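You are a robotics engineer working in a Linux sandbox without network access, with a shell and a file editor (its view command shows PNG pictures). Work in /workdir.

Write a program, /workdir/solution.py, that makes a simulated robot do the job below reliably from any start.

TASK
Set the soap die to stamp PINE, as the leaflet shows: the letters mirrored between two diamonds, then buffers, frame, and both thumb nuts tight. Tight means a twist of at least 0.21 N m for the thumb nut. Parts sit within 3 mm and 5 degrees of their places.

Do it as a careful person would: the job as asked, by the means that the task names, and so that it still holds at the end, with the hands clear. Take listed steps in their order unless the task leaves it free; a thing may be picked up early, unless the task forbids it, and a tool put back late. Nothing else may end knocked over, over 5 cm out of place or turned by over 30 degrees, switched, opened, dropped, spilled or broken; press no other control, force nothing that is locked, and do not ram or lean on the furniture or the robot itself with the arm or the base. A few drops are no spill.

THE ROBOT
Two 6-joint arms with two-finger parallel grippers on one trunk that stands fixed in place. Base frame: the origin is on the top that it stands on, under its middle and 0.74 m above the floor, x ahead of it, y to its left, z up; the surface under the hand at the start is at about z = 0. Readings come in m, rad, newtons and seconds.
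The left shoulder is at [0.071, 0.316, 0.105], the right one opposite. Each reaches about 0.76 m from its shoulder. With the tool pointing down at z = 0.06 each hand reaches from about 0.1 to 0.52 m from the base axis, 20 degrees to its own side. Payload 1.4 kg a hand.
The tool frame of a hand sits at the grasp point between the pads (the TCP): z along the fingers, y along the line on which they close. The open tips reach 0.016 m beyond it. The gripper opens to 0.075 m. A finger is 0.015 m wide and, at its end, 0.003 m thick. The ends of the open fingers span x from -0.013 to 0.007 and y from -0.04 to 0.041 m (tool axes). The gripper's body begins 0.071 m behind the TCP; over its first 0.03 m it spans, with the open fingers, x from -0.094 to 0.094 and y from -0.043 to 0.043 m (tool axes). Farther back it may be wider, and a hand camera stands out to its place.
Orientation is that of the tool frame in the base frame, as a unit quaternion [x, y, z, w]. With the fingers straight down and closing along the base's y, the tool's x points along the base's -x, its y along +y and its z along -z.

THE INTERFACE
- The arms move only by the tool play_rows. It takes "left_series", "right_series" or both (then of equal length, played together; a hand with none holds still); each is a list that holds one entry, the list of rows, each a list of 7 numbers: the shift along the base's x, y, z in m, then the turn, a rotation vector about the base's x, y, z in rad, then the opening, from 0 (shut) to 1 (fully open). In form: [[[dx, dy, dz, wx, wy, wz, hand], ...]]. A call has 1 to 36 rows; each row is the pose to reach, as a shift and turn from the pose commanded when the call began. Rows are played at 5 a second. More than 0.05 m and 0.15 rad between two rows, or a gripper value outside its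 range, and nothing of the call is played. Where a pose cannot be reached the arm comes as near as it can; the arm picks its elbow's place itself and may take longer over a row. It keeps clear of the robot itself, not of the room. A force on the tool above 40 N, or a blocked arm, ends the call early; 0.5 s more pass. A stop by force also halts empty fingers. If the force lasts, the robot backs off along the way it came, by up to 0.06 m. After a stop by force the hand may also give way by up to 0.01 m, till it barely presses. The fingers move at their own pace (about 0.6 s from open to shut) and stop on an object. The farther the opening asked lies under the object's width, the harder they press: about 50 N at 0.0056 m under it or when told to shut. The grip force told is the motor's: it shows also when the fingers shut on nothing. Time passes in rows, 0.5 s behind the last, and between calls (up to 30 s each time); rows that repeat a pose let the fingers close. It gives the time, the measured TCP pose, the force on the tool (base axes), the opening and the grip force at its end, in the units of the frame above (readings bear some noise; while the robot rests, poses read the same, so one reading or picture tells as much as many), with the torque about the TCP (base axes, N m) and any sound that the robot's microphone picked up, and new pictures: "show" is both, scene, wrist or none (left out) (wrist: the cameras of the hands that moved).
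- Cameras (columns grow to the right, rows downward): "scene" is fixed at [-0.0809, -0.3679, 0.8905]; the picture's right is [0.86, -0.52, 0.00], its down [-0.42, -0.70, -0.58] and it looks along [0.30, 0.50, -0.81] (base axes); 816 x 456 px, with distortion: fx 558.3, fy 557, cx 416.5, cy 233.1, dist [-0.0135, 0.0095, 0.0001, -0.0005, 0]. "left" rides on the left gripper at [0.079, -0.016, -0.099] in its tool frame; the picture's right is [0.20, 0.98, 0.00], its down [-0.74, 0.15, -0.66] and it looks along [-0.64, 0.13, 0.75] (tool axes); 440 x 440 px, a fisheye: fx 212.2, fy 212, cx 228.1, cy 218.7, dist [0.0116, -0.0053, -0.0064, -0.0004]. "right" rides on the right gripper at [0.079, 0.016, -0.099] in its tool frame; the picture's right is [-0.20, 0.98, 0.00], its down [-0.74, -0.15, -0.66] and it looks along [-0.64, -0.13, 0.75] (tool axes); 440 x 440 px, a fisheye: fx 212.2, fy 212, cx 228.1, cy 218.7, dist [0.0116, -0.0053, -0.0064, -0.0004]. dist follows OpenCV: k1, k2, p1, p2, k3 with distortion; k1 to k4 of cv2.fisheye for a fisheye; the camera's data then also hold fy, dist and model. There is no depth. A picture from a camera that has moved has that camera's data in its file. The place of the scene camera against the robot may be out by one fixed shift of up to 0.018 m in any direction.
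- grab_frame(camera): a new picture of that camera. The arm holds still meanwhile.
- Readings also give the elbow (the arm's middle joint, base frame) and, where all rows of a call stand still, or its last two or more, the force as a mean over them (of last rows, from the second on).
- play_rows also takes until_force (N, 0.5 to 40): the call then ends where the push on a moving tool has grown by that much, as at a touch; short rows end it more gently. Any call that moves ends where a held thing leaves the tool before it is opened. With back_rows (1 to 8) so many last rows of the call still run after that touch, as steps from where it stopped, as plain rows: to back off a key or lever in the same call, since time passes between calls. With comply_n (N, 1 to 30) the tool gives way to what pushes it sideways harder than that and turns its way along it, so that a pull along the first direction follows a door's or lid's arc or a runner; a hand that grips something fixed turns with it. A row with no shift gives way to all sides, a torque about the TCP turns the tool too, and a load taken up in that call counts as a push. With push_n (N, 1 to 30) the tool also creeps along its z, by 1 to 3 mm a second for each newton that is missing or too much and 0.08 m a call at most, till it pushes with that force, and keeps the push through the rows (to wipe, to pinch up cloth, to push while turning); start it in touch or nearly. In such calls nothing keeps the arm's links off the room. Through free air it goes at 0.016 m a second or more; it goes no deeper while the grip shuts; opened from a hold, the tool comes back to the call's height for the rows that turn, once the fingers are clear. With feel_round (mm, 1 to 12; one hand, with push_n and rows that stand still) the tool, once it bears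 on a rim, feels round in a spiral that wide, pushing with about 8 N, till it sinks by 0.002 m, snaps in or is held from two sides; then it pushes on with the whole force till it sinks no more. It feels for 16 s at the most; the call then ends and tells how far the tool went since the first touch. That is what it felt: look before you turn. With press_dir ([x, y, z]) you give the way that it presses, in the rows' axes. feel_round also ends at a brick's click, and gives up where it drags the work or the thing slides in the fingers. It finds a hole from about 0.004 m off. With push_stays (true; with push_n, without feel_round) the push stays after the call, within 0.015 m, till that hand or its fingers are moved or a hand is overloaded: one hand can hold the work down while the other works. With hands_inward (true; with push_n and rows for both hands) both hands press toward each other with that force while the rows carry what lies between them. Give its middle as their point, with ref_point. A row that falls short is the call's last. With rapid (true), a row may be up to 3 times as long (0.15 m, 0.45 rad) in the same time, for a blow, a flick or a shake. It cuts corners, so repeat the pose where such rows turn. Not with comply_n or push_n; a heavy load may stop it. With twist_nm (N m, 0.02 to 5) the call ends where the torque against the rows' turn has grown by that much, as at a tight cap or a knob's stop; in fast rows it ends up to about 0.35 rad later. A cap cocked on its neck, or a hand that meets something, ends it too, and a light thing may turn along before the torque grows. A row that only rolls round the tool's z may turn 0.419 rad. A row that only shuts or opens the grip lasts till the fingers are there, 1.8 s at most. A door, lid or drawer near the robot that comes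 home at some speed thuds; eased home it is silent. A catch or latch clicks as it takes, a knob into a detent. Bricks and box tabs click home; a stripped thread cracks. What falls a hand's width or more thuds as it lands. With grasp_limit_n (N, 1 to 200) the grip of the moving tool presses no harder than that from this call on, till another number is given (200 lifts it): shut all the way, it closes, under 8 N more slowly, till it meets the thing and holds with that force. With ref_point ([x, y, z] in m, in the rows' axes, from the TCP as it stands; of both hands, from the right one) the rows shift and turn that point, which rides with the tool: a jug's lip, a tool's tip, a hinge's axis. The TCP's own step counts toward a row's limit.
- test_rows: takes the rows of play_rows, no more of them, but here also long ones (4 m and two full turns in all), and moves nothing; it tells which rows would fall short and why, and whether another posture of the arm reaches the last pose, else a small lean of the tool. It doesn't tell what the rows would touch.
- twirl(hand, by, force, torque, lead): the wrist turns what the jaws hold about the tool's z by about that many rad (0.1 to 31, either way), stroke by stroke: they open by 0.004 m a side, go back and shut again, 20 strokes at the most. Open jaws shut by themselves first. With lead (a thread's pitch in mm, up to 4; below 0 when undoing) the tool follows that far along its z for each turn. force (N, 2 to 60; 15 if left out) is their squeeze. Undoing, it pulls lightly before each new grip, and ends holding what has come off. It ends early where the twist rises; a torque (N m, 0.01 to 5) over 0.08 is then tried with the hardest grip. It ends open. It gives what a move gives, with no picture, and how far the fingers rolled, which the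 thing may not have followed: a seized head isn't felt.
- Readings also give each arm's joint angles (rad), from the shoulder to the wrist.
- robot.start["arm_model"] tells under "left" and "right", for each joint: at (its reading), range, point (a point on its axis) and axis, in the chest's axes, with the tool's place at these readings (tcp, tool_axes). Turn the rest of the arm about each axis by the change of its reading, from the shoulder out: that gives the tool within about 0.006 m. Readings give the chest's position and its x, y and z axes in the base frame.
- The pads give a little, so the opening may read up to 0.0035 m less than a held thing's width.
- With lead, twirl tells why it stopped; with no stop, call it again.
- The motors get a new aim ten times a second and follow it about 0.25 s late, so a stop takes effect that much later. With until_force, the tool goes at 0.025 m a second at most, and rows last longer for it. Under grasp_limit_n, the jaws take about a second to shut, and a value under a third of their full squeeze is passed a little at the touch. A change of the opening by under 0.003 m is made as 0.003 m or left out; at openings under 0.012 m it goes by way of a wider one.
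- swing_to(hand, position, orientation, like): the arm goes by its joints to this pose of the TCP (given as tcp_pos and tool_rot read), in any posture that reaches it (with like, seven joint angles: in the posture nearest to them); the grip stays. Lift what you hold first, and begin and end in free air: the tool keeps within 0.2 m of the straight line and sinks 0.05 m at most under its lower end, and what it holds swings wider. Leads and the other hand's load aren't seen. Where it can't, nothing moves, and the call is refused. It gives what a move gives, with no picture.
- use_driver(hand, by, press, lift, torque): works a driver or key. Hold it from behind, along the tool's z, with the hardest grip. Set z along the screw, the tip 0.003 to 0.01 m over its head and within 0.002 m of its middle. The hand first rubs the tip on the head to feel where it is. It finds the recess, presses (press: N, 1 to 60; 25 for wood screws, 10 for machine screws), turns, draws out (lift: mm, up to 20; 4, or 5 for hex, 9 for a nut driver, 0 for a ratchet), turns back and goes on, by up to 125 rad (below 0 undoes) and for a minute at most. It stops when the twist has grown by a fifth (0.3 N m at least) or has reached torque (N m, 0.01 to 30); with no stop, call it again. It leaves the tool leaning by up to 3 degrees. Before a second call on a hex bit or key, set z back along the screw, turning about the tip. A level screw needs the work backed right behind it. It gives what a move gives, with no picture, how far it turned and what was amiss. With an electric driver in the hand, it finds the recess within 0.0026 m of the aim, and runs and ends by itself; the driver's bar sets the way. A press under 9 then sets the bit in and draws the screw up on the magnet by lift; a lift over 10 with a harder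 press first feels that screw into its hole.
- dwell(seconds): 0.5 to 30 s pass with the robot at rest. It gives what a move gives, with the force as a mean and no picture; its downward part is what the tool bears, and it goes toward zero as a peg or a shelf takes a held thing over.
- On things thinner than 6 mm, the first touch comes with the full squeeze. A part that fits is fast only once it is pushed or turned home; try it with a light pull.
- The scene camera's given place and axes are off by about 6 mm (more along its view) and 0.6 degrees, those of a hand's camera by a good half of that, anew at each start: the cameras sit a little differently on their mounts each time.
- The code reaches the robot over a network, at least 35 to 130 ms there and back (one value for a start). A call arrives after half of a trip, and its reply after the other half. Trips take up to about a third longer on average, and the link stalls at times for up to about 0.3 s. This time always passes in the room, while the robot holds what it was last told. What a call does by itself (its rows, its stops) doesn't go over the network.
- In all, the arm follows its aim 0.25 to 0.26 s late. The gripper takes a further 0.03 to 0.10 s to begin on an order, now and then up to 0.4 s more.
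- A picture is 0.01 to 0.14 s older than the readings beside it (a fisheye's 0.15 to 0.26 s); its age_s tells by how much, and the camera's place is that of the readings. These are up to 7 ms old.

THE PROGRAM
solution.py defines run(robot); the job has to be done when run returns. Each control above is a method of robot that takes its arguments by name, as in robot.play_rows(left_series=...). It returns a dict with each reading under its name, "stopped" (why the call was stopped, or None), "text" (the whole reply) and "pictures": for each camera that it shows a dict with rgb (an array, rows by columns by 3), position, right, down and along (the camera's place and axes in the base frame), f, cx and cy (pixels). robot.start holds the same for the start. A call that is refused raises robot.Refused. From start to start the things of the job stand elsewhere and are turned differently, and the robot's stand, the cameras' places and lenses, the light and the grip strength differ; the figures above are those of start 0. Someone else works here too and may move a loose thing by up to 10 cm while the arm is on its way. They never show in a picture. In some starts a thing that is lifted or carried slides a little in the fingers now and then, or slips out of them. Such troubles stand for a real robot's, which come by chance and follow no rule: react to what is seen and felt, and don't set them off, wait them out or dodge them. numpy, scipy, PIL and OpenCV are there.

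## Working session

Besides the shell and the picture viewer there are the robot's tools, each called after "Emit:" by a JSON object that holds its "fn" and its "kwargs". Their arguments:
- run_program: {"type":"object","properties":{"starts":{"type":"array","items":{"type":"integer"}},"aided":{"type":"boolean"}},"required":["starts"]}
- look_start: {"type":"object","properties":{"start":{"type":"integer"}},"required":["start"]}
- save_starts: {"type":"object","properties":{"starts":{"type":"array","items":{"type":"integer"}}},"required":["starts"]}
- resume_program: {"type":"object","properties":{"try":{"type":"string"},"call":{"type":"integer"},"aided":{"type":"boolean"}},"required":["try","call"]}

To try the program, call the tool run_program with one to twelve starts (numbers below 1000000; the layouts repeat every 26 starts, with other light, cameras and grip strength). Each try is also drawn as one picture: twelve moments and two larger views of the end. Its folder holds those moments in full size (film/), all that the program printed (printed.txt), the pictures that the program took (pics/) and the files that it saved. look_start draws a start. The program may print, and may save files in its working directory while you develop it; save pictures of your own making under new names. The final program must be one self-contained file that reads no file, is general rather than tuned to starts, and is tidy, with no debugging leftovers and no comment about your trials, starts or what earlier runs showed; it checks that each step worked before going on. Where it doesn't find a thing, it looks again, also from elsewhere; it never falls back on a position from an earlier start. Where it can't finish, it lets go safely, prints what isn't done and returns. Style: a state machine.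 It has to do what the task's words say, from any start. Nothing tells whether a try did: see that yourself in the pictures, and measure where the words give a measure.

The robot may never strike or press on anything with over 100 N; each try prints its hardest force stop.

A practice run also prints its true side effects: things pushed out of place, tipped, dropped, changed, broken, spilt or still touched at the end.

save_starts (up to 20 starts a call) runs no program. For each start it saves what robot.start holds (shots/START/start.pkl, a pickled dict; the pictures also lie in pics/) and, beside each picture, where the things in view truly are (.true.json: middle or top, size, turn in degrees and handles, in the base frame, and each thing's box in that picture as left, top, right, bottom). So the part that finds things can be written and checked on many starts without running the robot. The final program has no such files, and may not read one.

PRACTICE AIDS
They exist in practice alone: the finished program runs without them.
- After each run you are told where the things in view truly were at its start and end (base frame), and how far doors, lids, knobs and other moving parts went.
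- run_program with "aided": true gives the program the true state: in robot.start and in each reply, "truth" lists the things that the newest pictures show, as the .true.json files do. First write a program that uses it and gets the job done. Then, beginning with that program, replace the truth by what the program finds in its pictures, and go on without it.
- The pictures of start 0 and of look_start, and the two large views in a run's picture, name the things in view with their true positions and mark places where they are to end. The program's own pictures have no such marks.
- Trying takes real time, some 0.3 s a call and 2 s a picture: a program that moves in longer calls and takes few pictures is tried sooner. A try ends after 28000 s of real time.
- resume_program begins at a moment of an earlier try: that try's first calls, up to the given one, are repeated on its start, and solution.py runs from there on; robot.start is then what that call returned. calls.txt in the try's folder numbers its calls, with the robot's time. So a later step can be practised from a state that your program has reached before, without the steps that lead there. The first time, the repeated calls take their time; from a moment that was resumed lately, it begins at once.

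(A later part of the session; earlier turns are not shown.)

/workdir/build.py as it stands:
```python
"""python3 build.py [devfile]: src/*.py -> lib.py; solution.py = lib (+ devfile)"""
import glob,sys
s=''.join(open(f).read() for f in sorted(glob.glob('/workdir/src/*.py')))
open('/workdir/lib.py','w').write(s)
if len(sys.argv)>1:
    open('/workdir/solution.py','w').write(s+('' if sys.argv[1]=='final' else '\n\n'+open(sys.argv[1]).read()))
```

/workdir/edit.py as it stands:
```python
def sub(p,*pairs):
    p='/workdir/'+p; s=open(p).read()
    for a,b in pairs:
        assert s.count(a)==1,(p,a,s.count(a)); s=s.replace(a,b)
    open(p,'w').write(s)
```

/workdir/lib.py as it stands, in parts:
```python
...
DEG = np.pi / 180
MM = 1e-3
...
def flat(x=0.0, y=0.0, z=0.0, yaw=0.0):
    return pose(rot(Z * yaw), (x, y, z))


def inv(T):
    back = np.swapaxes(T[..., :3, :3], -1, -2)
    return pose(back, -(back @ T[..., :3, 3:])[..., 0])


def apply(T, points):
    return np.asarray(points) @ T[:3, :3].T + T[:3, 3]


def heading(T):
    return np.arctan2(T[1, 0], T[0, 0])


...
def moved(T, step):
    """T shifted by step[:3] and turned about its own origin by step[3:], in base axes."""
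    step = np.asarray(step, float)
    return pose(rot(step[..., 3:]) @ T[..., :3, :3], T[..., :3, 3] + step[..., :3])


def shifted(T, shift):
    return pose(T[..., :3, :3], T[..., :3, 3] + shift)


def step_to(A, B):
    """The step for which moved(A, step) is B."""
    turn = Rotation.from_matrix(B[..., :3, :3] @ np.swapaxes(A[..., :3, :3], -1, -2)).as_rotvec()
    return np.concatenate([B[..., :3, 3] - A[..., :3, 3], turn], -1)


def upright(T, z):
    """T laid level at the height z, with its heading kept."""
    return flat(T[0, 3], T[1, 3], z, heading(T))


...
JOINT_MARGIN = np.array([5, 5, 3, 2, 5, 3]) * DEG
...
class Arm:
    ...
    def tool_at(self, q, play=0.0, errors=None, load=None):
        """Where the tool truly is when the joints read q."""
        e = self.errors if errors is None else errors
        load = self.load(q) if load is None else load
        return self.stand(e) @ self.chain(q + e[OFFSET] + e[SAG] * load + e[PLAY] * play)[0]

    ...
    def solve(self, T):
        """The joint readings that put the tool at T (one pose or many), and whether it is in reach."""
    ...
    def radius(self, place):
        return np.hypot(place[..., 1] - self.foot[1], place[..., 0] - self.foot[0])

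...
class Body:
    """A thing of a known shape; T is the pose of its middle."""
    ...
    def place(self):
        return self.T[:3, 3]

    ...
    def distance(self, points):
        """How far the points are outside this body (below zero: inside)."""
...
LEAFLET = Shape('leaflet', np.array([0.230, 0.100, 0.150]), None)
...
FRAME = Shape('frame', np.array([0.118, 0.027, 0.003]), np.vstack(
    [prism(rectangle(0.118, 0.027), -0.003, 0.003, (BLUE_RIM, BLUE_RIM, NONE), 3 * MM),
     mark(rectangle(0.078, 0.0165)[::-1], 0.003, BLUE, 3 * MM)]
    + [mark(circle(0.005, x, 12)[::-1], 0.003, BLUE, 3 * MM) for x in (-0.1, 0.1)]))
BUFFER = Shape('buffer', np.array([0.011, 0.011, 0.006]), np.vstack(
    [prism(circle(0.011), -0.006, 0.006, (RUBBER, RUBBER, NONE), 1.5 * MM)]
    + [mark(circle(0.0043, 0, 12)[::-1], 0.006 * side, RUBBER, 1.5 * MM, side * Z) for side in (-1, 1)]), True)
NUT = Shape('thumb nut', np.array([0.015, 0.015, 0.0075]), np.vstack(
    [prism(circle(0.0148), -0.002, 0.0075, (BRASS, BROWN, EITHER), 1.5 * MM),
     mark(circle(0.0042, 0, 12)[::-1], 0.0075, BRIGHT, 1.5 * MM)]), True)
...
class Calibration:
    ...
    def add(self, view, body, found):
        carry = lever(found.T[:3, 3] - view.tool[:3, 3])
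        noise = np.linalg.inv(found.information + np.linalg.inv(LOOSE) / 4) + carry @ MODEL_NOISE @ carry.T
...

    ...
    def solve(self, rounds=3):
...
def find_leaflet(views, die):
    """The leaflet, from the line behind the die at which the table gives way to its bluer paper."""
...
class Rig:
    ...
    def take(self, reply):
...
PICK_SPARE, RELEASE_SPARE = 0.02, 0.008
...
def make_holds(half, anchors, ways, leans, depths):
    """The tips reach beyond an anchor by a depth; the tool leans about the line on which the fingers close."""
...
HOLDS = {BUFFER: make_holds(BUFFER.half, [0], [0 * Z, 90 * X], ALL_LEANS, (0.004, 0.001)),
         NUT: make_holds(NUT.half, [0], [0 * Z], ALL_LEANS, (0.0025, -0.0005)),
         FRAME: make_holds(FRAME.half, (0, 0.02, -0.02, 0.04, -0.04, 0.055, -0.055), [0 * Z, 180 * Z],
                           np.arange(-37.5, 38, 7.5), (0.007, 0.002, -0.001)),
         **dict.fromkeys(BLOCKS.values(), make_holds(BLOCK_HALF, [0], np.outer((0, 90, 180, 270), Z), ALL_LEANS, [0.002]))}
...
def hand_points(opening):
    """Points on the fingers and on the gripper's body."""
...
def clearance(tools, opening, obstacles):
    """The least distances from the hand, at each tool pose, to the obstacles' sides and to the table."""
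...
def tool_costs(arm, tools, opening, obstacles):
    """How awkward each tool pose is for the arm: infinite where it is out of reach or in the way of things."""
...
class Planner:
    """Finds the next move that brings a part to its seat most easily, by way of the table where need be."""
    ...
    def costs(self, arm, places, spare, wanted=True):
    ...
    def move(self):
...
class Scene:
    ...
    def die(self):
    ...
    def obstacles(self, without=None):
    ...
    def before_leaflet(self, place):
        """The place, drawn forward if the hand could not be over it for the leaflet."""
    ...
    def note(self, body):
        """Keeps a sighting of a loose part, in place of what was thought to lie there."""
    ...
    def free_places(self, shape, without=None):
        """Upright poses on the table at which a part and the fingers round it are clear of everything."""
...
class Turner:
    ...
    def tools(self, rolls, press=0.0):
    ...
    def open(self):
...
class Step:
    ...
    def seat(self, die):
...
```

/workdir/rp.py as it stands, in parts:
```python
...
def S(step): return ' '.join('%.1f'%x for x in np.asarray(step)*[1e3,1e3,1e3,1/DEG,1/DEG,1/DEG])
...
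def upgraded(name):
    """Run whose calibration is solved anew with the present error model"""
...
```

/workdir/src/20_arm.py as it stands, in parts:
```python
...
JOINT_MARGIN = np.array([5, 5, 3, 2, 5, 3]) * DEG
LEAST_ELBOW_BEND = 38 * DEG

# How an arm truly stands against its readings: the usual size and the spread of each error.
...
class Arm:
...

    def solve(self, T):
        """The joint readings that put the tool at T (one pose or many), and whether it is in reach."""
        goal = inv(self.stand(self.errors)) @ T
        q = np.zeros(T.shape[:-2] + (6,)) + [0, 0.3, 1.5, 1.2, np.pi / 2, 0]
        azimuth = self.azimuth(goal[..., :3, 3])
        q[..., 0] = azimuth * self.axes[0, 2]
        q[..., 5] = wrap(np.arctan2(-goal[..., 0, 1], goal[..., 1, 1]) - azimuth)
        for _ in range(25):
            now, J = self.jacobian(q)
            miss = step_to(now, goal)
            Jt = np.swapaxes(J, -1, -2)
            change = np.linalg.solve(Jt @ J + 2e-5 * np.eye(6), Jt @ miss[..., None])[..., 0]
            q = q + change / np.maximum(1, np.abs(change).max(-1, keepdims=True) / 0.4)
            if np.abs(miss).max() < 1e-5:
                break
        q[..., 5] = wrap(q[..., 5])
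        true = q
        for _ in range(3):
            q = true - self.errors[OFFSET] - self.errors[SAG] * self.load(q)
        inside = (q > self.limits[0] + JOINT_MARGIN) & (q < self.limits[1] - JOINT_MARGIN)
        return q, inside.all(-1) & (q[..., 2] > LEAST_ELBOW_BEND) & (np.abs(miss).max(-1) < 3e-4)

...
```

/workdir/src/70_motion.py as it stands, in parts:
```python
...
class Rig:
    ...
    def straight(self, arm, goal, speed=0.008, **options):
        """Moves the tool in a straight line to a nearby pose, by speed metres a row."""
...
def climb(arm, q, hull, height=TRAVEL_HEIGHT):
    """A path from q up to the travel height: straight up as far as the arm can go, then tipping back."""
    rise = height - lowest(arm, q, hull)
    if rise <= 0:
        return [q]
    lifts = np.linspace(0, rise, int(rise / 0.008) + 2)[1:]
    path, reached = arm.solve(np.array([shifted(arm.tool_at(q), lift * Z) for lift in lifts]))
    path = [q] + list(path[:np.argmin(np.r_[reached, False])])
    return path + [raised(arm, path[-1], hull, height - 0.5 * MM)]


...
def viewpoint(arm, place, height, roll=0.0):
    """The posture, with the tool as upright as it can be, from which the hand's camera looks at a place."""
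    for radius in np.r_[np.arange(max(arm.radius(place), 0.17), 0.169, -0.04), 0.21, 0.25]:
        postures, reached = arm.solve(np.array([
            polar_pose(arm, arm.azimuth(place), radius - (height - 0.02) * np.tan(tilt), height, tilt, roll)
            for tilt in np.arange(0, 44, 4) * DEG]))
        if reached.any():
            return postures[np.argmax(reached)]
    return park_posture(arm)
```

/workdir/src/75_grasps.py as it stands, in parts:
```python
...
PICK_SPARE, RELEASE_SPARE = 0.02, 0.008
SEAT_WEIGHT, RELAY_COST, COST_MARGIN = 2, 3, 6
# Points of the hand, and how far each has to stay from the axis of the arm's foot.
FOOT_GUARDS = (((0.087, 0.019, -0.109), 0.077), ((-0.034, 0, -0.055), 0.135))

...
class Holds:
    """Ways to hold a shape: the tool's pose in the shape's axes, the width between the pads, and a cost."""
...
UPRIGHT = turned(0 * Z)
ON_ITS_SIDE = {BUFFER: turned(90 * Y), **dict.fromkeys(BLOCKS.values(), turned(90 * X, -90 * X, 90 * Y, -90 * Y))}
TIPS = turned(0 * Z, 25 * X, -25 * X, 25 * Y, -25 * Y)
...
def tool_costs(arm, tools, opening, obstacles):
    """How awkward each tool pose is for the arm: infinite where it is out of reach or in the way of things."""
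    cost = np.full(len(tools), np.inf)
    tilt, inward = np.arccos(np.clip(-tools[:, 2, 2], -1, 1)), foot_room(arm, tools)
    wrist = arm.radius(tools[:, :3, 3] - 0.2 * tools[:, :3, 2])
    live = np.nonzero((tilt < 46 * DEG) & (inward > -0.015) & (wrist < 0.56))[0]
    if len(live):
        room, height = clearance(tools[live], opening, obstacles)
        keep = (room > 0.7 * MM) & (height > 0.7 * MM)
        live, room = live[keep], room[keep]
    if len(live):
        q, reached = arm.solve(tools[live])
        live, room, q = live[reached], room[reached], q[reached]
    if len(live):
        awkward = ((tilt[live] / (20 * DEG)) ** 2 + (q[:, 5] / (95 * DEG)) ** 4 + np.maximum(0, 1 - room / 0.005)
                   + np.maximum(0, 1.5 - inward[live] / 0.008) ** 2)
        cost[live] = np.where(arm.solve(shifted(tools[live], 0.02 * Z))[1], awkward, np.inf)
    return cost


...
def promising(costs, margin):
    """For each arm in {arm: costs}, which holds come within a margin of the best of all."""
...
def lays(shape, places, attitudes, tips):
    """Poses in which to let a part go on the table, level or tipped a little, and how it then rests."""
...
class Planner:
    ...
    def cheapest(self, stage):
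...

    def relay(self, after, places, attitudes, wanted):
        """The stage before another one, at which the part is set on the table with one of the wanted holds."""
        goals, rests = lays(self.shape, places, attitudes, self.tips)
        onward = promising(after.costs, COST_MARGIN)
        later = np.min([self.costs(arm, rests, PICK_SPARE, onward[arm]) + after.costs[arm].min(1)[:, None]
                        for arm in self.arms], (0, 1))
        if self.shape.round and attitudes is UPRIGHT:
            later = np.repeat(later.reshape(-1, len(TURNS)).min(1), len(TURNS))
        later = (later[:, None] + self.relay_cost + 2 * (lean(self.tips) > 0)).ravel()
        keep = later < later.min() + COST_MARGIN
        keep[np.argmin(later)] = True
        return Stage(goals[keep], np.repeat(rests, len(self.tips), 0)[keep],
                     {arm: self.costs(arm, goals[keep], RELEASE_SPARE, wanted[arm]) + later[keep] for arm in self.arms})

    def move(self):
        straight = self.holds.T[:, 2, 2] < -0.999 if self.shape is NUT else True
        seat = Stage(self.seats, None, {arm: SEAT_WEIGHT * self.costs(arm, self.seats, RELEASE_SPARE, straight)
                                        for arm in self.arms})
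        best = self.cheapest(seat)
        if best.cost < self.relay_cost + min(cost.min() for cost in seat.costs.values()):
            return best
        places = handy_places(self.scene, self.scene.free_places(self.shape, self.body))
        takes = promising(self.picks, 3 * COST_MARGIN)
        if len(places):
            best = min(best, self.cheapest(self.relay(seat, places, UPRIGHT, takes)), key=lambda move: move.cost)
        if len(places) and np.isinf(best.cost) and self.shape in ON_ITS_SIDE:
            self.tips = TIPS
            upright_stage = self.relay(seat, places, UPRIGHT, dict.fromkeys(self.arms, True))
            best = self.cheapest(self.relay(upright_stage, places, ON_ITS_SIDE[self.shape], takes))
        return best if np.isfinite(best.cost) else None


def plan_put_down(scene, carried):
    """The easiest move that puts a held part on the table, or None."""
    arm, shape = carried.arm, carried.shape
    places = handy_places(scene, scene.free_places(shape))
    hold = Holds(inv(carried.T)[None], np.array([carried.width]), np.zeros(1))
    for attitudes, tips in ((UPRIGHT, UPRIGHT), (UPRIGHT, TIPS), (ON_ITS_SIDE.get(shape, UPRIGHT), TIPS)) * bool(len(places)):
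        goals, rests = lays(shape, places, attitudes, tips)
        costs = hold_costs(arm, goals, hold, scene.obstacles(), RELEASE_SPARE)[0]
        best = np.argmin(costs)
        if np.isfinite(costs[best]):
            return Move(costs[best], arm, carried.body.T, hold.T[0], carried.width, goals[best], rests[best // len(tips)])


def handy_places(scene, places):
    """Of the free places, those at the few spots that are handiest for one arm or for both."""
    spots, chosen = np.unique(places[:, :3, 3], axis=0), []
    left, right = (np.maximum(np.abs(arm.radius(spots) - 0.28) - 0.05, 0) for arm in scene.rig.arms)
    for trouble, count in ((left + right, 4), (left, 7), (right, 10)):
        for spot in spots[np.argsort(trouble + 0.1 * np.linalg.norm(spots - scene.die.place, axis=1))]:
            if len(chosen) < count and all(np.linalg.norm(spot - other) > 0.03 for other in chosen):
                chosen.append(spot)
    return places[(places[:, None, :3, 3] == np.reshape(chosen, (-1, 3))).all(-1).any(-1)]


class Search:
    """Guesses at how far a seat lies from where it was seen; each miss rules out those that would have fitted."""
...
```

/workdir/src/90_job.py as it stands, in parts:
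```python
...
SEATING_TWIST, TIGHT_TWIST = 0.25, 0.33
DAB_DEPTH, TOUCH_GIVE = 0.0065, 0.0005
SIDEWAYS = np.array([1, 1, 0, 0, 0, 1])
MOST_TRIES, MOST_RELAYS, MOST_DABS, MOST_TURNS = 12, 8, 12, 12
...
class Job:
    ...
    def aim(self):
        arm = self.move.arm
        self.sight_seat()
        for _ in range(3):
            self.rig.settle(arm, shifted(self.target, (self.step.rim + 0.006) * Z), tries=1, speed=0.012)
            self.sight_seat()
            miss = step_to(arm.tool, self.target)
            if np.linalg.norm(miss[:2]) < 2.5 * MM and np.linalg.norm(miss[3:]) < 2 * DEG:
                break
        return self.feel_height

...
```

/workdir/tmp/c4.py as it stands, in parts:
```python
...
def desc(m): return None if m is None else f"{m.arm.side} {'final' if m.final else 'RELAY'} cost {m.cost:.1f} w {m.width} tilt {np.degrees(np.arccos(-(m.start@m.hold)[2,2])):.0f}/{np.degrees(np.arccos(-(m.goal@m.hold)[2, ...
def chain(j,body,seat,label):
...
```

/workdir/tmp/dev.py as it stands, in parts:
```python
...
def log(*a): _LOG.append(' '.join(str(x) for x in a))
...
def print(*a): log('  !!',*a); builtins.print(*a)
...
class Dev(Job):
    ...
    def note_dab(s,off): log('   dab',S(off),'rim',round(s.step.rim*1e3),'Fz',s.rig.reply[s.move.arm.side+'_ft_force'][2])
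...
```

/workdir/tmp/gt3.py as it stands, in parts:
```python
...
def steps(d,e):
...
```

```bash
cd /workdir && cat > tmp/g1.py <<'EOF'
from rp import *
import time
from c4 import desc
seen=set()
for name in sorted(glob.glob('runs/02[34]_*'))[::-1]:
    k=int(name.split('start')[1])
    if k in seen or not glob.glob(name+'/state_*'): continue
    seen.add(k); r=(upgraded if '023' in name else Run)(name[5:]); j=r.j; sc=j.scene
    for a in j.rig.arms: a.barred=[]
    sc.leaflet=find_leaflet(sc.views,sc.die.T)
    t=[t for e in r.L[:80] for t in e[2].get('truth') or [] if 'leaflet' in t['name']][0]
    L=flat(*t['centre'][:2],0,t['yaw']*DEG)@flat(y=-.0965)
    foot=upright(sc.leaflet.T@flat(0,*-LEAFLET.half[1:]),0)
    old=list(sc.loose); sc.loose=[]
    for b in old: sc.note(b)
    lost=[(b.shape.name,(b.place*1e3).round()) for b in old if b not in sc.loose]
    fr=[b for b in sc.loose if b.shape is FRAME]
    m=Planner(sc,fr[0],j.steps[8].seat(sc.die.T),0).move() if fr else None
    sh=[round(1e3*np.linalg.norm(sc.before_leaflet(b.place)-b.place)) for b in sc.loose+[sc.die]]
    print(k,S(step_to(np.eye(4),inv(L)@foot)),'lost',lost,'maxshift',max(sh),'free',len(sc.free_places(BUFFER))//24,len(sc.free_places(FRAME)),desc(m))
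EOF
PYTHONPATH=/workdir:/workdir/tmp timeout 570 python3 tmp/g1.py
```

```text
Traceback (most recent call last):
  File "/workdir/tmp/g1.py", line 1, in <module>
    from rp import *
  File "/workdir/rp.py", line 2, in <module>
    import pickle,glob,re,cv2,numpy as np,lib
ModuleNotFoundError: No module named 'cv2'
```

```bash
cd /workdir && cat py; timeout 570 ./py tmp/g1.py
```

```text
#!/bin/bash
cd /workdir; OMP_NUM_THREADS=1 PYTHONPATH=/workdir:$PYTHONPATH exec python3 "$@"
9 -1.3 -6.1 0.0 0.0 0.0 -1.2 lost [] maxshift 0 free 293 674 right RELAY cost 6.6 w 0.054 tilt 0/0 [ 346. -223.   17.]->[220.  20.   3.] lean 0 rest 0
7 0.2 0.9 0.0 0.0 0.0 -0.0 lost [] maxshift 0 free 356 1338 right final cost 2.3 w 0.054 tilt 8/8 [ 458. -589.   17.]->[ 321. -250.   35.] lean 0 rest 
6 -21.1 -4.7 0.0 0.0 0.0 -1.1 lost [] maxshift 0 free 261 1008 left final cost 2.7 w 0.054 tilt 8/8 [362. -63.  17.]->[320. 250.  35.] lean 0 rest 
3 15.1 -6.2 0.0 0.0 0.0 -0.1 lost [] maxshift 0 free 368 1664 right final cost 0.7 w 0.054 tilt 0/0 [ 376. -606.   17.]->[ 321. -251.   35.] lean 0 rest 
23 10.8 -1.9 0.0 0.0 0.0 -1.1 lost [] maxshift 0 free 336 1414 right final cost 0.7 w 0.054 tilt 0/0 [ 327. -560.   17.]->[ 320. -249.   35.] lean 0 rest 
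19 -9.6 -5.6 0.0 0.0 0.0 -1.0 lost [] maxshift 12 free 332 1502 left final cost 2.6 w 0.054 tilt 8/8 [378. -39.  17.]->[320. 250.  35.] lean 0 rest 
15 -4.6 -2.9 0.0 0.0 0.0 0.9 lost [] maxshift 0 free 399 2586 right RELAY cost 6.1 w 0.054 tilt 0/0 [406. -54.  17.]->[260. -60.   3.] lean 0 rest 0
12 -4.9 -1.4 0.0 0.0 0.0 -1.3 lost [] maxshift 0 free 355 1360 right RELAY cost 6.1 w 0.054 tilt 0/0 [ 402. -203.   17.]->[280. -60.   3.] lean 0 rest 0
11 -13.6 -1.9 0.0 0.0 0.0 1.0 lost [] maxshift 0 free 298 922 left final cost 5.4 w 0.054 tilt 15/15 [ 377. -108.   17.]->[321. 250.  35.] lean 0 rest 
10 -0.4 -5.4 0.0 0.0 0.0 -0.1 lost [] maxshift 0 free 355 1802 right RELAY cost 7.9 w 0.054 tilt 0/0 [417. -44.  17.]->[160. -80.   3.] lean 0 rest 0
1 -1.6 -8.6 0.0 0.0 0.0 -1.0 lost [('thumb nut', array([ 529., -442.,   13.]))] maxshift 0 free 410 3070 right final cost 0.8 w 0.054 tilt 0/0 [ 238. -646.   17.]->[ 221. -299.   35.] lean 0 rest 
0 -6.4 -4.0 0.0 0.0 0.0 -1.0 lost [('thumb nut', array([ 661., -304.,   18.]))] maxshift 0 free 331 1138 right final cost 5.4 w 0.054 tilt 23/23 [ 366. -193.   17.]->[321. 150.  35.] lean 0 rest 
8 3.0 -5.0 0.0 0.0 0.0 -0.0 lost [] maxshift 0 free 308 1492 right final cost 0.8 w 0.054 tilt 0/0 [ 384. -577.   17.]->[ 270. -300.   35.] lean 0 rest 
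5 6.3 -3.9 0.0 0.0 0.0 1.0 lost [] maxshift 0 free 371 1556 left final cost 4.6 w 0.054 tilt 15/15 [446. -43.  17.]->[320. 250.  35.] lean 0 rest 
4 -4.2 -4.8 0.0 0.0 0.0 -0.1 lost [] maxshift 0 free 309 1322 right RELAY cost 5.5 w 0.054 tilt 0/0 [ 411. -173.   17.]->[300. -80.   3.] lean 0 rest 0
2 -3.1 -5.4 0.0 0.0 0.0 -0.2 lost [] maxshift 0 free 442 3190 right final cost 1.2 w 0.054 tilt 8/8 [ 463. -562.   17.]->[ 321. -249.   35.] lean 0 rest 
18 10.8 -3.2 0.0 0.0 0.0 2.0 lost [] maxshift 0 free 456 2324 right final cost 0.1 w 0.054 tilt 0/0 [ 282. -518.   17.]->[ 321. -150.   35.] lean 0 rest 
14 11.9 -1.1 0.0 0.0 0.0 -1.3 lost [] maxshift 38 free 403 1948 None
13 -8.0 -5.0 0.0 0.0 0.0 0.1 lost [] maxshift 0 free 354 3100 left final cost 3.6 w 0.054 tilt 8/8 [489.  21.  17.]->[320. 249.  35.] lean 0 rest 
```

```bash
cd /workdir && cat > tmp/g2.py <<'EOF'
from rp import *
from c4 import desc
r=upgraded('023_start14'); j=r.j; sc=j.scene
for a in j.rig.arms: a.barred=[]
sc.leaflet=find_leaflet(sc.views,sc.die.T)
fr=[b for b in sc.loose if b.shape is FRAME][0]
foot=upright(sc.leaflet.T@flat(0,*-LEAFLET.half[1:]),0)
print('frame',fr.place*1e3,heading(fr.T)/DEG,'in foot',apply(inv(foot),fr.place)*1e3,heading(inv(foot)@fr.T)/DEG,'die',sc.die.place*1e3, 'foot',foot[:3,3]*1e3,heading(foot)/DEG)
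print(desc(Planner(sc,fr,j.steps[8].seat(sc.die.T),0).move()))
L=sc.leaflet; sc.leaflet=Body(LEAFLET,shifted(L.T,(1,0,0)))
m=Planner(sc,fr,j.steps[8].seat(sc.die.T),0).move(); print(desc(m))
P=apply(m.start@m.hold,hand_points(.074)); print(L.distance(P).min())
for e in r.L[:80]:
    for t in e[2].get('truth') or []:
        if 'leaflet' in t['name']: print(t); raise SystemExit
EOF
./py tmp/g2.py; grep frame runs/023_start14/log.txt | grep -vE "held|dab" | head; ls shots/14/pics
```

```text
frame [ 649.3 -330.8   17. ] 129.1358294461571 in foot [290.1 -27.5  17. ] -167.59702401645163 die [ 369.1 -126.    10. ] foot [543.4 -59.4   0. ] -63.267146537391284
None
None
368 588s frame plan right final cost 13.0 lean -22 x -60 [649,-331,17]->[378,-129,35] j6 -115 -75
373 600s frame reach 0.5 0.7 1.5 0.0 -0.1 0.1 0.77/309 moved -1.3 -0.9 0.1 0.2 -0.2 -0.2
379 607s frame carry FAILED 0.74/290 off -0.6 0.3 -0.2 0.1 -0.1 0.0
380 609s frame recover 
382 614s frame search ['[533,-308,16]']
384 614s frame plan right final cost 2.3 lean -15 x -2 [533,-308,16]->[378,-129,35] j6 40 77
  !! frame: the fingers do not get round the part
391 625s frame reach FAILED 0.75/311 off -2.4 0.3 2.2 -0.3 0.5 0.1
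392 628s frame recover 
394 630s frame search ['[534,-308,18]']
000_left.json
000_left.png
000_left.true.json
000_right.json
000_right.png
000_right.true.json
000_scene.json
000_scene.png
000_scene.true.jsonTraceback (most recent call last):
  File "/workdir/tmp/g2.py", line 12, in <module>
    P=apply(m.start@m.hold,hand_points(.074)); print(L.distance(P).min())
            ^^^^^^^
AttributeError: 'NoneType' object has no attribute 'start'
```

```bash
cd /workdir && cat > tmp/g2.py <<'EOF'
from rp import *
from c4 import desc
r=upgraded('023_start14'); j=r.j; sc=j.scene
for a in j.rig.arms: a.barred=[]
sc.leaflet=find_leaflet(sc.views,sc.die.T)
fr=[b for b in sc.loose if b.shape is FRAME][0]
arm=j.rig.arms[1]
print(arm.limits/DEG)
for anchor in (-.11,-.06,-.055,-.04,0):
    row=[]
    for ln in np.arange(-52.5,0,7.5):
        best=None
        for way in (0,180):
          for sg in (1,-1):
            H=make_holds(FRAME.half,[sg*anchor],[way*Z],[ln*(1 if way==0 else -1)*sg],[.002])
            T=fr.T@H.T[0]; q,ok=arm.solve(T); T2=arm.tool_at(q); err=np.linalg.norm(T2[:3,3]-T[:3,3])
            inside=((q>arm.limits[0]+JOINT_MARGIN)&(q<arm.limits[1]-JOINT_MARGIN)).all()
            if err<1e-3 and (best is None or (inside,q[2])>(best[2],best[0][2])): best=(q,clearance(T[None],.074,[sc.leaflet]),inside,arm.solve(shifted(T,.02*Z))[0][2])
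        row.append('   --          ' if best is None else '%3.0f/%3.0f j6%4.0f %s h%2.0f'%(best[0][2]/DEG,best[3]/DEG,best[0][5]/DEG,'ok' if best[2] else 'NO',best[1][1][0]*1e3))
    print(anchor,' | '.join(row))
EOF
./py tmp/g2.py; sed -n '/^36[0-9] /,/^42[0-9] /p' runs/023_start14/log.txt | head -50
```

```text
[[-148.  -88.    2.  -88.    2. -118.]
 [ 173.  118.  175.   88.  178.  118.]]
-0.11  85/ 84 j6-110 ok h-6 |  81/ 79 j6-109 ok h10 |  76/ 73 j6-109 ok h11 |  70/ 67 j6-109 ok h12 |  63/ 59 j6-110 ok h12 |  54/ 49 j6-111 ok h13 |  41/ 34 j6-113 ok h14
-0.06  69/ 66 j6  54 ok h-6 |  58/ 55 j6  56 ok h11 |  45/ 39 j6  57 ok h11 |  13/ 34 j6  57 ok h12 |  52/ 47 j6-115 NO h12 |  37/ 28 j6-116 NO h13 |    --          
-0.055  68/ 65 j6  54 ok h-6 |  57/ 53 j6  55 ok h11 |  43/ 37 j6  56 ok h11 |  61/ 58 j6-116 NO h12 |  50/ 46 j6-116 NO h12 |  34/ 23 j6-117 NO h13 |    --          
-0.04  65/ 62 j6  52 ok h-6 |  53/ 49 j6  54 ok h11 |  37/ 28 j6  55 ok h11 |  57/ 54 j6-117 NO h12 |  45/ 40 j6-118 NO h12 |  21/ -6 j6-118 NO h13 |    --          
0  56/ 52 j6  48 ok h-6 |  39/ 32 j6  50 ok h11 |  58/ 55 j6-122 NO h11 |  46/ 41 j6-121 NO h12 |  20/ 10 j6-121 NO h12 |    --           |    --          
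366 588s right buf check 0.99/21 off -0.2 0.4 -0.0 -0.2 0.1 -0.0 [([438, -198, 26], 43.0, 0)]
368 588s frame plan right final cost 13.0 lean -22 x -60 [649,-331,17]->[378,-129,35] j6 -115 -75
373 600s frame reach 0.5 0.7 1.5 0.0 -0.1 0.1 0.77/309 moved -1.3 -0.9 0.1 0.2 -0.2 -0.2
376 604s frame grasp held -0.7 0.0 1.4 -0.0 0.0 0.0 0.74/290 open 0.0534 F 56.6
     held 377 -0.5 0.3 1.5 -0.1 0.1 0.2 0.70/257 | slid 0.3 0.3 1.3 -0.3 -0.1 0.1 0.69/254 px 0.6  tz -0 tilt 2
  !! frame: stopped in row 7 (right hand): the held thing left the tool; the commanded pose is now the measured one
379 607s frame carry FAILED 0.74/290 off -0.6 0.3 -0.2 0.1 -0.1 0.0
380 609s frame recover 
382 614s frame search ['[533,-308,16]']
384 614s frame plan right final cost 2.3 lean -15 x -2 [533,-308,16]->[378,-129,35] j6 40 77
  !! frame: the fingers do not get round the part
391 625s frame reach FAILED 0.75/311 off -2.4 0.3 2.2 -0.3 0.5 0.1
392 628s frame recover 
394 630s frame search ['[534,-308,18]']
396 630s frame plan right final cost 2.9 lean -15 x 18 [534,-308,18]->[378,-129,35] j6 39 74
  !! frame: the fingers do not get round the part
403 641s frame reach FAILED 0.76/294 off 1.5 1.6 -0.2 0.1 -0.5 0.3
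404 644s frame recover 
406 646s frame search ['[545,-307,31]']
408 646s frame plan right final cost 3.2 lean -15 x -22 [545,-307,31]->[378,-129,35] j6 41 81
  !! frame: the part is not where it was
410 649s frame reach FAILED 0.29/338 off -7.2 -2.0 -3.7 6.0 -4.8 -0.3
410 649s frame recover 
412 649s frame plan right final cost 5.9 lean -15 x -24 [533,-307,17]->[378,-129,35] j6 41 81
419 660s frame reach -0.8 -0.3 0.8 0.1 0.1 -0.1 0.77/334 moved -0.7 -0.5 -0.5 -0.5 0.2 0.1
422 664s frame grasp held 0.4 0.0 0.4 0.0 -0.2 0.0 0.78/333 open 0.0531 F 56.6
```

View /workdir/shots/14/pics/000_scene.png

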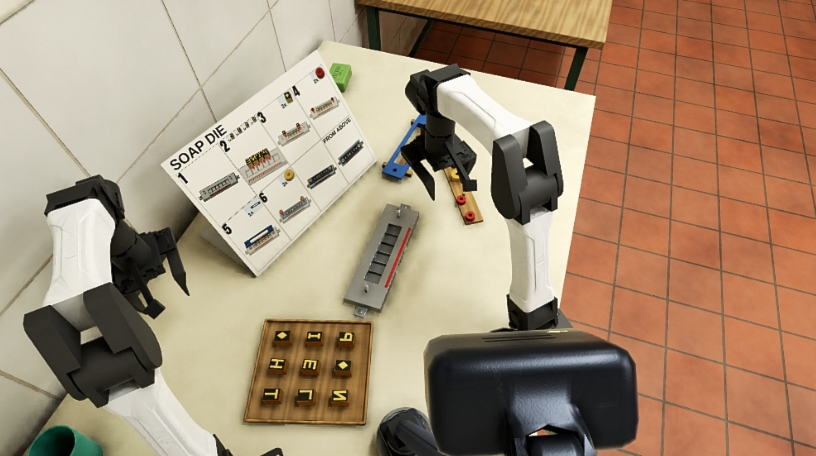

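```bash
cd /workdir && cat > tmp/g3.py <<'EOF'
import glob,re,collections
for f in sorted(glob.glob('runs/024_*/log.txt')):
    seq=[];out=[]
    for l in open(f):
        m=re.match(r'\s+dab (\S+) (\S+) (\S+) (\S+) (\S+) (\S+) rim (\d+) Fz (\S+)',l)
        if m: seq.append((float(m[1]),float(m[2]),float(m[3])-int(m[7]))); continue
        m=re.match(r'\d+ \d+s (.{1,9}) (feel_height|check|insert FAILED|press_home FAILED|start_thread)',l)
        if m:
            if m[2]=='feel_height': seq=[]
            elif seq: out.append(m[1][:2].strip()+m[1][-3:].strip()[:1]+':'+','.join('%.1f'%s[2] for s in seq)); seq=[]
    print(f[9:-8],' '.join(out))
EOF
./py tmp/g3.py; grep -n -B22 -A3 "does not go in" runs/024_start9/log.txt | cut -c1-150
```

```text
start0 Po:-6.5,-8.2 Io:-5.3,-8.6 No:-0.3,-5.8,-6.7 Eo:-0.5,-0.4,-7.4,-8.1 did:-6.4,-8.2 did:-4.3,-8.6 leu:-0.6,-5.9,-32.1 rib:-5.9,-32.1 fra:-6.0,-18.7 leh:-6.6 rit:-0.4,-0.6,-6.8
start1 Po:-7.8,-8.6 Io:-7.7,-8.6 No:-7.2,-8.6 Eo:-7.8,-8.7 did:-7.7,-8.6 did:-8.5,-8.7 leu:-7.7,-32.3 rib:-7.8,-32.7 fra:-8.2,-20.8 leh:-6.8 rit:-0.4,-6.7
start10 Po:-6.7,-8.8 Io:-6.5,-8.5 No:-7.0,-8.2 Eo:-5.7,-7.7 did:-5.6,-7.8 did:-6.6,-8.6 leu:-6.5,-32.6 rib:-0.4,-0.9,-8.2,-32.5 fra:-7.3,-20.2 leh:-6.8 rit:-1.1,-1.3,-7.6
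start11 Po:-0.8,-6.6,-8.4 Io:-0.3,-6.9,-8.4 No:-7.8,-8.2 Eo:-7.6,-8.0 did:-6.9,-8.2 did:-6.7,-8.3 leu:-6.9,-32.8 rib:-0.6,-0.4,-4.9,-32.5 fra:-7.2,-20.2 leh:-6.4 rit:-0.4,-6.6
start12 Po:-0.8,-6.3,-8.6 Io:-5.8,-8.0 No:-8.1,-8.5 Eo:-7.6,-8.5 did:-5.5,-8.6 did:-8.2,-8.5 leu:-6.9,-32.5 rib:-0.7,-0.5,-5.6,-32.2 fra:-6.9,-20.2 leh:-0.6,-6.7 rit:-0.6,-0.7,-0.7,-6.9
start15 Po:-0.4,-0.8,-3.9,-8.4 Io:-0.6,-6.3,-6.5 No:-7.8,-8.2 Eo:-0.4,-0.4,-0.8,-5.6,-8.5 did:-0.9,-4.1,-8.3 did:-0.1,-6.0,-7.9 leu:-6.7,-32.6 rib:-0.3,-7.5,-32.4 fra:-7.6,-19.7 leh:-0.6,-0.8,-5.9 rit:-0.9,-0.8,-7.0
start19 Po:-7.6,-8.4 Io:-7.2,-8.5 No:-7.1,-8.5 Eo:-8.3,-8.8 did:-7.1,-8.2 did:-6.4,-8.5 leu:-0.3,-7.0,-32.2 rib:-0.4,-6.5,-32.6 fra:-8.1,-20.0 leh:-0.3,-0.3,-6.6 rit:-6.5
start23 Po:-7.8,-8.2 Io:-6.9,-8.7 No:-8.2,-8.4 Eo:-7.2,-8.5 did:-8.0,-8.4 did:-5.9,-6.8 leu:-6.5,-32.8 rib:-5.9,-32.5 fra:-8.3,-20.3 leh:-7.0 rit:-6.7
start3 Po:-8.0,-8.9 Io:-8.1,-8.4 No:-7.6,-8.7 Eo:-6.7,-8.5 did:-7.1,-8.4 did:-6.9,-8.3 leu:-6.6,-32.5 rib:-7.0,-32.5 fra:-7.3,-20.4 leh:-6.7 rit:-5.3
start6 Po:-0.8,-0.9,-6.4,-8.5 Io:-2.5,-7.6,-8.3 No:-7.5,-8.3 Eo:-7.8,-8.6 did:-7.6,-8.6 did:-0.7,-0.5,-0.6,-6.2,-8.4 leu:-6.8,-32.2 rib:-0.6,-5.2,-32.7 fra:-5.9,-19.5 leh:-0.4,-0.3,-6.4 rit:-0.4,-6.9
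start7 Po:-8.1,-8.4 Io:-0.8,-0.8,-6.5,-8.3 No:-0.7,-7.7,-8.5 Eo:-7.5,-8.5 did:-6.5,-8.5 did:-1.0,-1.1,-8.4,-8.7 leu:-6.9,-32.2 rib:-0.4,-6.3,-32.4 fra:-7.6,-20.4 leh:-6.7 rit:-0.3,-6.7
start9 Po:-0.4,-0.2,-7.8,-8.1 Io:-3.6,-6.6,-7.0 No:-2.6,-2.6,-3.1,-2.6,0.0,-0.2,-2.5,-2.3,-1.4,-2.3,-2.4,-1.4 No:-0.2,-6.6,-7.9 Eo:-0.5,-7.3,-8.3 did:-0.4,-0.4,-5.5,-5.9 did:-7.5,-8.1 leu:-1.7,-1.0,-0.8,-0.6,-0.8,-7.8,-32.4 rib:-0.7,-0.6,-7.6,-32.6 fra:-15.7,-20.2 leh:-0.5,-6.8 rit:-0.6,-6.9
45-174 273s N in pock aim miss 0.8 0.9 12.5 -0.4 0.0 0.2
46-   dab 10.5 -1.2 7.3 -0.2 -0.2 0.1 rim 8 Fz 1.1
47-     held 180 0.5 0.2 -0.5 -0.0 0.2 0.0 0.71/109 | slid 0.6 0.2 -0.7 -0.0 0.4 0.0 0.71/109 px 0.1  tz 0 tilt 0
48-180 282s N in pock feel_height -0.2 drift 0.3 -0.8 0.0 -0.0 -0.0 0.0
49-   dab 0.5 -0.2 5.4 -0.4 -0.2 0.2 rim 8 Fz 1.1
50-   dab 0.4 -0.5 5.4 -0.7 -0.5 -0.0 rim 8 Fz 1.6
51-     held 190 0.5 0.1 -0.5 -0.1 0.4 0.0 0.65/109 | slid 2.7 0.0 -2.4 -0.1 3.3 0.0 0.69/109 px 0.1  tz -0 tilt 1
52-   dab -0.4 -0.4 4.9 -0.6 -0.4 -0.1 rim 8 Fz 0.6
53-   dab 0.2 0.2 5.4 -0.8 -0.6 0.2 rim 8 Fz 1.6
54-     held 201 0.3 0.1 -0.5 -0.0 -0.2 0.1 0.70/105 | slid 0.1 0.2 -0.3 -0.1 -0.4 0.1 0.71/110 px 0.1  tz -0 tilt 2
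55-   dab -0.8 2.0 8.0 -0.6 -0.3 -0.0 rim 8 Fz 2.9
56-   dab -0.6 0.7 7.8 -0.2 -0.5 -0.1 rim 8 Fz 2.2
57-     held 211 0.6 0.2 -0.6 0.1 0.5 -0.1 0.62/109 | slid 2.1 0.1 -2.1 -0.0 2.2 -0.0 0.71/109 px 0.7  tz -0 tilt 1
58-   dab -0.6 -0.3 5.5 -0.1 -0.3 -0.1 rim 8 Fz 0.3
59-   dab 0.7 -0.3 5.7 -0.1 -0.3 0.1 rim 8 Fz 0.4
60-     held 220 0.3 0.2 -0.6 -0.2 -0.1 0.0 0.73/109 | slid 1.0 0.1 -1.5 -0.2 -0.1 0.0 0.73/109 px 0.3  tz 0 tilt 1
61-   dab -0.9 -1.4 6.6 0.3 -0.6 -0.2 rim 8 Fz -1.2
62-   dab 0.7 -0.2 5.7 -0.3 -0.1 0.0 rim 8 Fz -0.2
63-     held 230 0.3 0.1 -0.5 0.0 -0.2 -0.0 0.71/105 | slid 0.2 0.1 -0.5 0.0 -0.6 0.0 0.72/109 px 0.1  tz -0 tilt 0
64-   dab -1.7 -0.1 5.6 -0.5 -0.3 0.2 rim 8 Fz 0.0
65-   dab -0.2 -3.4 6.6 -0.4 -0.4 -0.2 rim 8 Fz 2.5
66-     held 240 0.4 0.2 -0.6 0.0 0.1 -0.1 0.76/109 | slid 0.8 0.1 -1.2 0.0 -0.0 -0.1 0.76/109 px 0.2  tz -0 tilt 1
67:  !! N in pocket 3: the part does not go in
68-240 377s N in pock insert FAILED 0.73/120 off -0.7 0.8 -0.1 0.0 -0.0 0.3
69-242 379s N in pock recover 
70-     held 243 0.0 -0.1 -0.0 -0.0 0.1 -0.1 0.71/109 | slid 0.7 -0.2 -1.0 0.0 -0.1 -0.1 0.73/109 px 0.1  tz -0 tilt 1
```

```bash
cd /workdir && cat > tmp/ed.py <<'EOF'
from edit import sub
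sub('src/20_arm.py',("LEAST_ELBOW_BEND = 38 * DEG\n","LEAST_ELBOW_BEND, EASY_ELBOW_BEND = 28 * DEG, 39 * DEG\n"),
 ("    def solve(self, T):\n","    def solve(self, T, elbow_bend=LEAST_ELBOW_BEND):\n"),
 ("(q[..., 2] > LEAST_ELBOW_BEND)","(q[..., 2] > elbow_bend)"))
sub('src/70_motion.py',("path, reached = arm.solve(np.array([shifted(arm.tool_at(q), lift * Z) for lift in lifts]))",
  "path, reached = arm.solve(np.array([shifted(arm.tool_at(q), lift * Z) for lift in lifts]))"),
 ("            for tilt in np.arange(0, 44, 4) * DEG]))","            for tilt in np.arange(0, 44, 4) * DEG]), EASY_ELBOW_BEND)"))
sub('src/75_grasps.py',("                   + np.maximum(0, 1.5 - inward[live] / 0.008) ** 2)",
 "                   + np.maximum(0, 1.5 - inward[live] / 0.008) ** 2\n                   + np.maximum(0, (EASY_ELBOW_BEND + 4 * DEG - q[:, 2]) / (3 * DEG)) ** 2)"))
sub('src/90_job.py',("DAB_DEPTH, TOUCH_GIVE = 0.0065, 0.0005\n","DAB_DEPTH, TOUCH_GIVE, CAUGHT_DEPTH, SUNK_DEPTH = 0.0065, 0.0005, 0.0013, 0.0037\n"),
 ("""        arm = self.move.arm
        search = Search(self.step.shape, self.move.goal[:3, :3])
        for dab in range(MOST_DABS):
            off = self.dab(moved(self.target, search.best() - self.drift), 2.5 * MM)
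            if off[2] < self.step.rim - 3.7 * MM:
                return""","""        arm, rim = self.move.arm, self.step.rim
        search = Search(self.step.shape, self.move.goal[:3, :3])
        for dab in range(MOST_DABS):
            aim = moved(self.target, search.best() - self.drift)
            off = self.dab(aim, 2.5 * MM)
            if CAUGHT_DEPTH < rim - off[2] < SUNK_DEPTH:
                self.rig.straight(arm, shifted(aim, (rim - 1.7 * DAB_DEPTH) * Z), 0.003)
                self.note_dab(step_to(self.target, arm.tool))
            if rim - step_to(aim, arm.tool)[2] > SUNK_DEPTH:
                return"""))
EOF
./py tmp/ed.py && python3 build.py && ./py tmp/g2.py 2>&1 | head -1; cat > tmp/g2.py <<'EOF'
from rp import *
from c4 import desc
for n in ('023_start14','023_start13','024_start0','024_start7'):
    r=(upgraded if '023' in n else Run)(n); j=r.j; sc=j.scene
    for a in j.rig.arms: a.barred=[]
    sc.leaflet=find_leaflet(sc.views,sc.die.T)
    for b in sc.loose:
        if b.shape in (FRAME,NUT) and b.place[0]<.655:
            for k in (8,) if b.shape is FRAME else (9,10):
                m=Planner(sc,b,j.steps[k].seat(sc.die.T),0).move()
                print(n,b.shape.name,desc(m), m and (m.arm.solve(m.start@m.hold)[0][2]/DEG).round(), m and (m.arm.solve(m.goal@m.hold)[0][2]/DEG).round())
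EOF
./py tmp/g2.py
```

```text
[[-148.  -88.    2.  -88.    2. -118.]
023_start14 frame None None None
023_start14 thumb nut right final cost 2.8 w 0.03 tilt 19/0 [ 515. -387.   11.]->[299. -55.  45.] lean 0 rest  41.0 85.0
023_start14 thumb nut right final cost 2.8 w 0.03 tilt 19/0 [ 515. -387.   11.]->[ 439. -197.   45.] lean 0 rest  41.0 62.0
023_start14 thumb nut None None None
023_start14 thumb nut None None None
023_start14 thumb nut None None None
023_start14 thumb nut None None None
023_start13 frame left final cost 3.6 w 0.054 tilt 8/8 [489.  21.  17.]->[320. 249.  35.] lean 0 rest  45.0 123.0
023_start13 thumb nut None None None
023_start13 thumb nut None None None
023_start13 thumb nut left final cost 0.0 w 0.03 tilt 0/0 [218.  -5.  15.]->[320. 349.  45.] lean 0 rest  95.0 112.0
023_start13 thumb nut left final cost 0.0 w 0.03 tilt 0/0 [218.  -5.  15.]->[320. 149.  45.] lean 0 rest  95.0 103.0
023_start13 thumb nut left final cost 2.0 w 0.03 tilt 26/0 [206. -69.  13.]->[320. 349.  45.] lean 0 rest  90.0 112.0
023_start13 thumb nut left final cost 2.0 w 0.03 tilt 26/0 [206. -69.  13.]->[320. 149.  45.] lean 0 rest  90.0 103.0
023_start13 thumb nut None None None
023_start13 thumb nut None None None
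023_start13 thumb nut None None None
023_start13 thumb nut None None None
024_start0 frame right final cost 3.8 w 0.054 tilt 15/15 [ 366. -193.   17.]->[321. 150.  35.] lean 0 rest  106.0 45.0
024_start0 thumb nut left final cost 1.5 w 0.03 tilt 0/0 [ 166. -187.   15.]->[321. 250.  45.] lean 0 rest  46.0 108.0
024_start0 thumb nut right final cost 0.1 w 0.03 tilt 0/0 [ 166. -187.   15.]->[320.  50.  45.] lean 0 rest  138.0 54.0
024_start0 thumb nut left final cost 0.2 w 0.03 tilt 0/0 [ 196. -140.   15.]->[321. 250.  45.] lean 0 rest  48.0 108.0
024_start0 thumb nut right final cost 0.1 w 0.03 tilt 0/0 [ 196. -140.   15.]->[320.  50.  45.] lean 0 rest  127.0 54.0
024_start7 frame right final cost 1.9 w 0.054 tilt 8/8 [ 458. -589.   17.]->[ 321. -250.   35.] lean 0 rest  41.0 121.0
024_start7 thumb nut right final cost 0.0 w 0.03 tilt 0/0 [ 180. -605.   15.]->[ 321. -150.   45.] lean 0 rest  96.0 100.0
024_start7 thumb nut right final cost 0.0 w 0.03 tilt 0/0 [ 180. -605.   15.]->[ 321. -350.   45.] lean 0 rest  96.0 109.0
024_start7 thumb nut right final cost 0.0 w 0.03 tilt 0/0 [ 178. -661.   15.]->[ 321. -150.   45.] lean 0 rest  78.0 100.0
024_start7 thumb nut right final cost 0.0 w 0.03 tilt 0/0 [ 178. -661.   15.]->[ 321. -350.   45.] lean 0 rest  78.0 109.0
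```

```bash
cd /workdir && cat > tmp/g2.py <<'EOF'
from rp import *
from c4 import desc
r=upgraded('023_start14'); j=r.j; sc=j.scene
for a in j.rig.arms: a.barred=[]
sc.leaflet=find_leaflet(sc.views,sc.die.T)
fr=[b for b in sc.loose if b.shape is FRAME][0]
print([(b.shape.name,(b.place*1e3).round().tolist(),b.sure) for b in sc.loose if b.shape.round], sc.board.place, heading(sc.board.T)/DEG)
arm=j.rig.arms[1]; H=HOLDS[FRAME]; tools=fr.T@H.T
q,ok=arm.solve(tools)
for i in np.nonzero(ok)[0]:
    T=tools[i:i+1]
    rooms=[(round(clearance(T,.074,[b])[0][0]*1e3),b.shape.name) for b in sc.obstacles(without=fr)]
    print((H.T[i,:3,3]*1e3).round(),'tilt',round(np.degrees(np.arccos(-T[0,2,2]))),'el',round(q[i,2]/DEG),'j6',round(q[i,5]/DEG),'lift',arm.solve(shifted(T,.02*Z))[1],min(rooms),'wrist',arm.radius(T[:,:3,3]-.2*T[:,:3,2])*1e3, 'seat',tool_costs(arm,j.steps[8].seat(sc.die.T)@H.T[i:i+1],.062,sc.obstacles(without=fr)))
EOF
./py tmp/g2.py
```

```text
[('buffer', [383.0, -351.0, 14.0], False), ('buffer', [434.0, -356.0, 14.0], False), ('thumb nut', [515.0, -387.0, 11.0], False), ('thumb nut', [575.0, -396.0, 8.0], False), ('thumb nut', [146.0, 159.0, 14.0], False)] [ 0.5 -0.4  0. ] 168.39762954007412
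[45. -0.  7.] tilt 38 el 37 j6 55 lift [ True] (3, 'leaflet') wrist [493.7] seat [inf]
[49. -0. 11.] tilt 38 el 37 j6 55 lift [ True] (4, 'leaflet') wrist [492.3] seat [inf]
[50. -0. 13.] tilt 38 el 37 j6 55 lift [ True] (5, 'leaflet') wrist [491.5] seat [inf]
[60. -0.  7.] tilt 38 el 43 j6 56 lift [ True] (3, 'leaflet') wrist [487.] seat [inf]
[64. -0. 11.] tilt 38 el 43 j6 56 lift [ True] (5, 'leaflet') wrist [485.6] seat [inf]
[65. -0. 13.] tilt 38 el 43 j6 57 lift [ True] (6, 'leaflet') wrist [484.8] seat [inf]
```

```bash
cd /workdir && cat > tmp/ed.py <<'EOF'
from edit import sub
sub('src/75_grasps.py',
("""    def relay(self, after, places, attitudes, wanted):
""","""    def relay(self, after, places, attitudes, wanted, margin=COST_MARGIN):
"""),
("        keep = later < later.min() + COST_MARGIN\n","        keep = later < later.min() + margin\n"),
("""        places = handy_places(self.scene, self.scene.free_places(self.shape, self.body))
        takes = promising(self.picks, 3 * COST_MARGIN)
        if len(places):
            best = min(best, self.cheapest(self.relay(seat, places, UPRIGHT, takes)), key=lambda move: move.cost)
        if len(places) and np.isinf(best.cost) and self.shape in ON_ITS_SIDE:
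            self.tips = TIPS
            upright_stage = self.relay(seat, places, UPRIGHT, dict.fromkeys(self.arms, True))
            best = self.cheapest(self.relay(upright_stage, places, ON_ITS_SIDE[self.shape], takes))
        return best if np.isfinite(best.cost) else None
""","""        for stage in self.relays(seat):
            best = min(best, self.cheapest(stage), key=lambda move: move.cost)
            if np.isfinite(best.cost):
                break
        return best if np.isfinite(best.cost) else None

    def relays(self, seat):
        \"\"\"Stages on the table, the handiest first: upright near the arms, upright farther out, and by way of a side.\"\"\"
        free, takes = self.scene.free_places(self.shape, self.body), promising(self.picks, 3 * COST_MARGIN)
        if not len(free) or not any(take.any() for take in takes.values()):
            return
        near = handy_places(self.scene, free, NEAR)
        yield self.relay(seat, near, UPRIGHT, takes)
        yield self.relay(seat, handy_places(self.scene, free, FAR), UPRIGHT, takes, np.inf)
        if self.shape in ON_ITS_SIDE:
            self.tips = TIPS
            upright_stage = self.relay(seat, near, UPRIGHT, dict.fromkeys(self.arms, True))
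            yield self.relay(upright_stage, near, ON_ITS_SIDE[self.shape], takes)
"""),
("SEAT_WEIGHT, RELAY_COST, COST_MARGIN = 2, 3, 6\n","SEAT_WEIGHT, RELAY_COST, COST_MARGIN = 2, 3, 6\nNEAR, FAR = 0.28, 0.44\n"),
("""    places = handy_places(scene, scene.free_places(shape))
    hold = Holds(inv(carried.T)[None], np.array([carried.width]), np.zeros(1))
    for attitudes, tips in ((UPRIGHT, UPRIGHT), (UPRIGHT, TIPS), (ON_ITS_SIDE.get(shape, UPRIGHT), TIPS)) * bool(len(places)):
        goals, rests = lays(shape, places, attitudes, tips)
""","""    free, hold = scene.free_places(shape), Holds(inv(carried.T)[None], np.array([carried.width]), np.zeros(1))
    ways = ((UPRIGHT, UPRIGHT), (UPRIGHT, TIPS), (ON_ITS_SIDE.get(shape, UPRIGHT), TIPS)) if len(free) else ()
    for (attitudes, tips), radius in itertools.product(ways, (NEAR, FAR)):
        goals, rests = lays(shape, handy_places(scene, free, radius), attitudes, tips)
"""),
("""def handy_places(scene, places):
    \"\"\"Of the free places, those at the few spots that are handiest for one arm or for both.\"\"\"
""","""def handy_places(scene, places, radius):
    \"\"\"Of the free places, those at a few spots that lie at about this radius from one arm or from both.\"\"\"
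"""),
("np.abs(arm.radius(spots) - 0.28)","np.abs(arm.radius(spots) - radius)"))
EOF
./py tmp/ed.py && python3 build.py && cat > tmp/g2.py <<'EOF'
from rp import *
from c4 import desc,chain
r=upgraded('023_start14'); j=r.j; sc=j.scene
for a in j.rig.arms: a.barred=[]
sc.leaflet=find_leaflet(sc.views,sc.die.T)
fr=[b for b in sc.loose if b.shape is FRAME][0]; sc.loose=[b for b in sc.loose if b.shape not in (FRAME,BUFFER)]
chain(j,fr,j.steps[8].seat(sc.die.T),'frame')
EOF
./py tmp/g2.py
```

```text
frame 0 1.6s None
```

```bash
cd /workdir && cat >> tmp/g2.py <<'EOF'
P=Planner(sc,fr,j.steps[8].seat(sc.die.T),0)
print({a.side:np.sort(P.picks[a].min(1))[:8] for a in P.arms})
free=sc.free_places(FRAME,fr); print(len(free)); arm=j.rig.arms[1]
w=np.isfinite(P.picks[arm].min(1))
c=P.costs(arm,free,RELEASE_SPARE,w).min(0); ok=np.isfinite(c); print(ok.sum(), np.unique((free[ok,:2,3]*1e3).round(),axis=0)[::3].tolist())
print(np.unique(handy_places(sc,free,FAR)[:,:2,3]*1e3,axis=0).tolist())
EOF
./py tmp/g2.py
```

```text
frame 0 1.5s None
{'left': array([inf, inf, inf, inf, inf, inf, inf, inf]), 'right': array([5.7, 5.8, 6. , 9.3, 9.3, 9.4, inf, inf])}
1948
0 []
[[180.0, -159.99999999999997], [220.0, -159.99999999999997], [220.0, -120.0], [260.0, -180.0], [260.0, -139.99999999999997], [300.0, -180.0], [400.0, -500.0], [400.0, -20.000000000000018], [420.0, -459.99999999999994], [440.0, -500.0]]
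```

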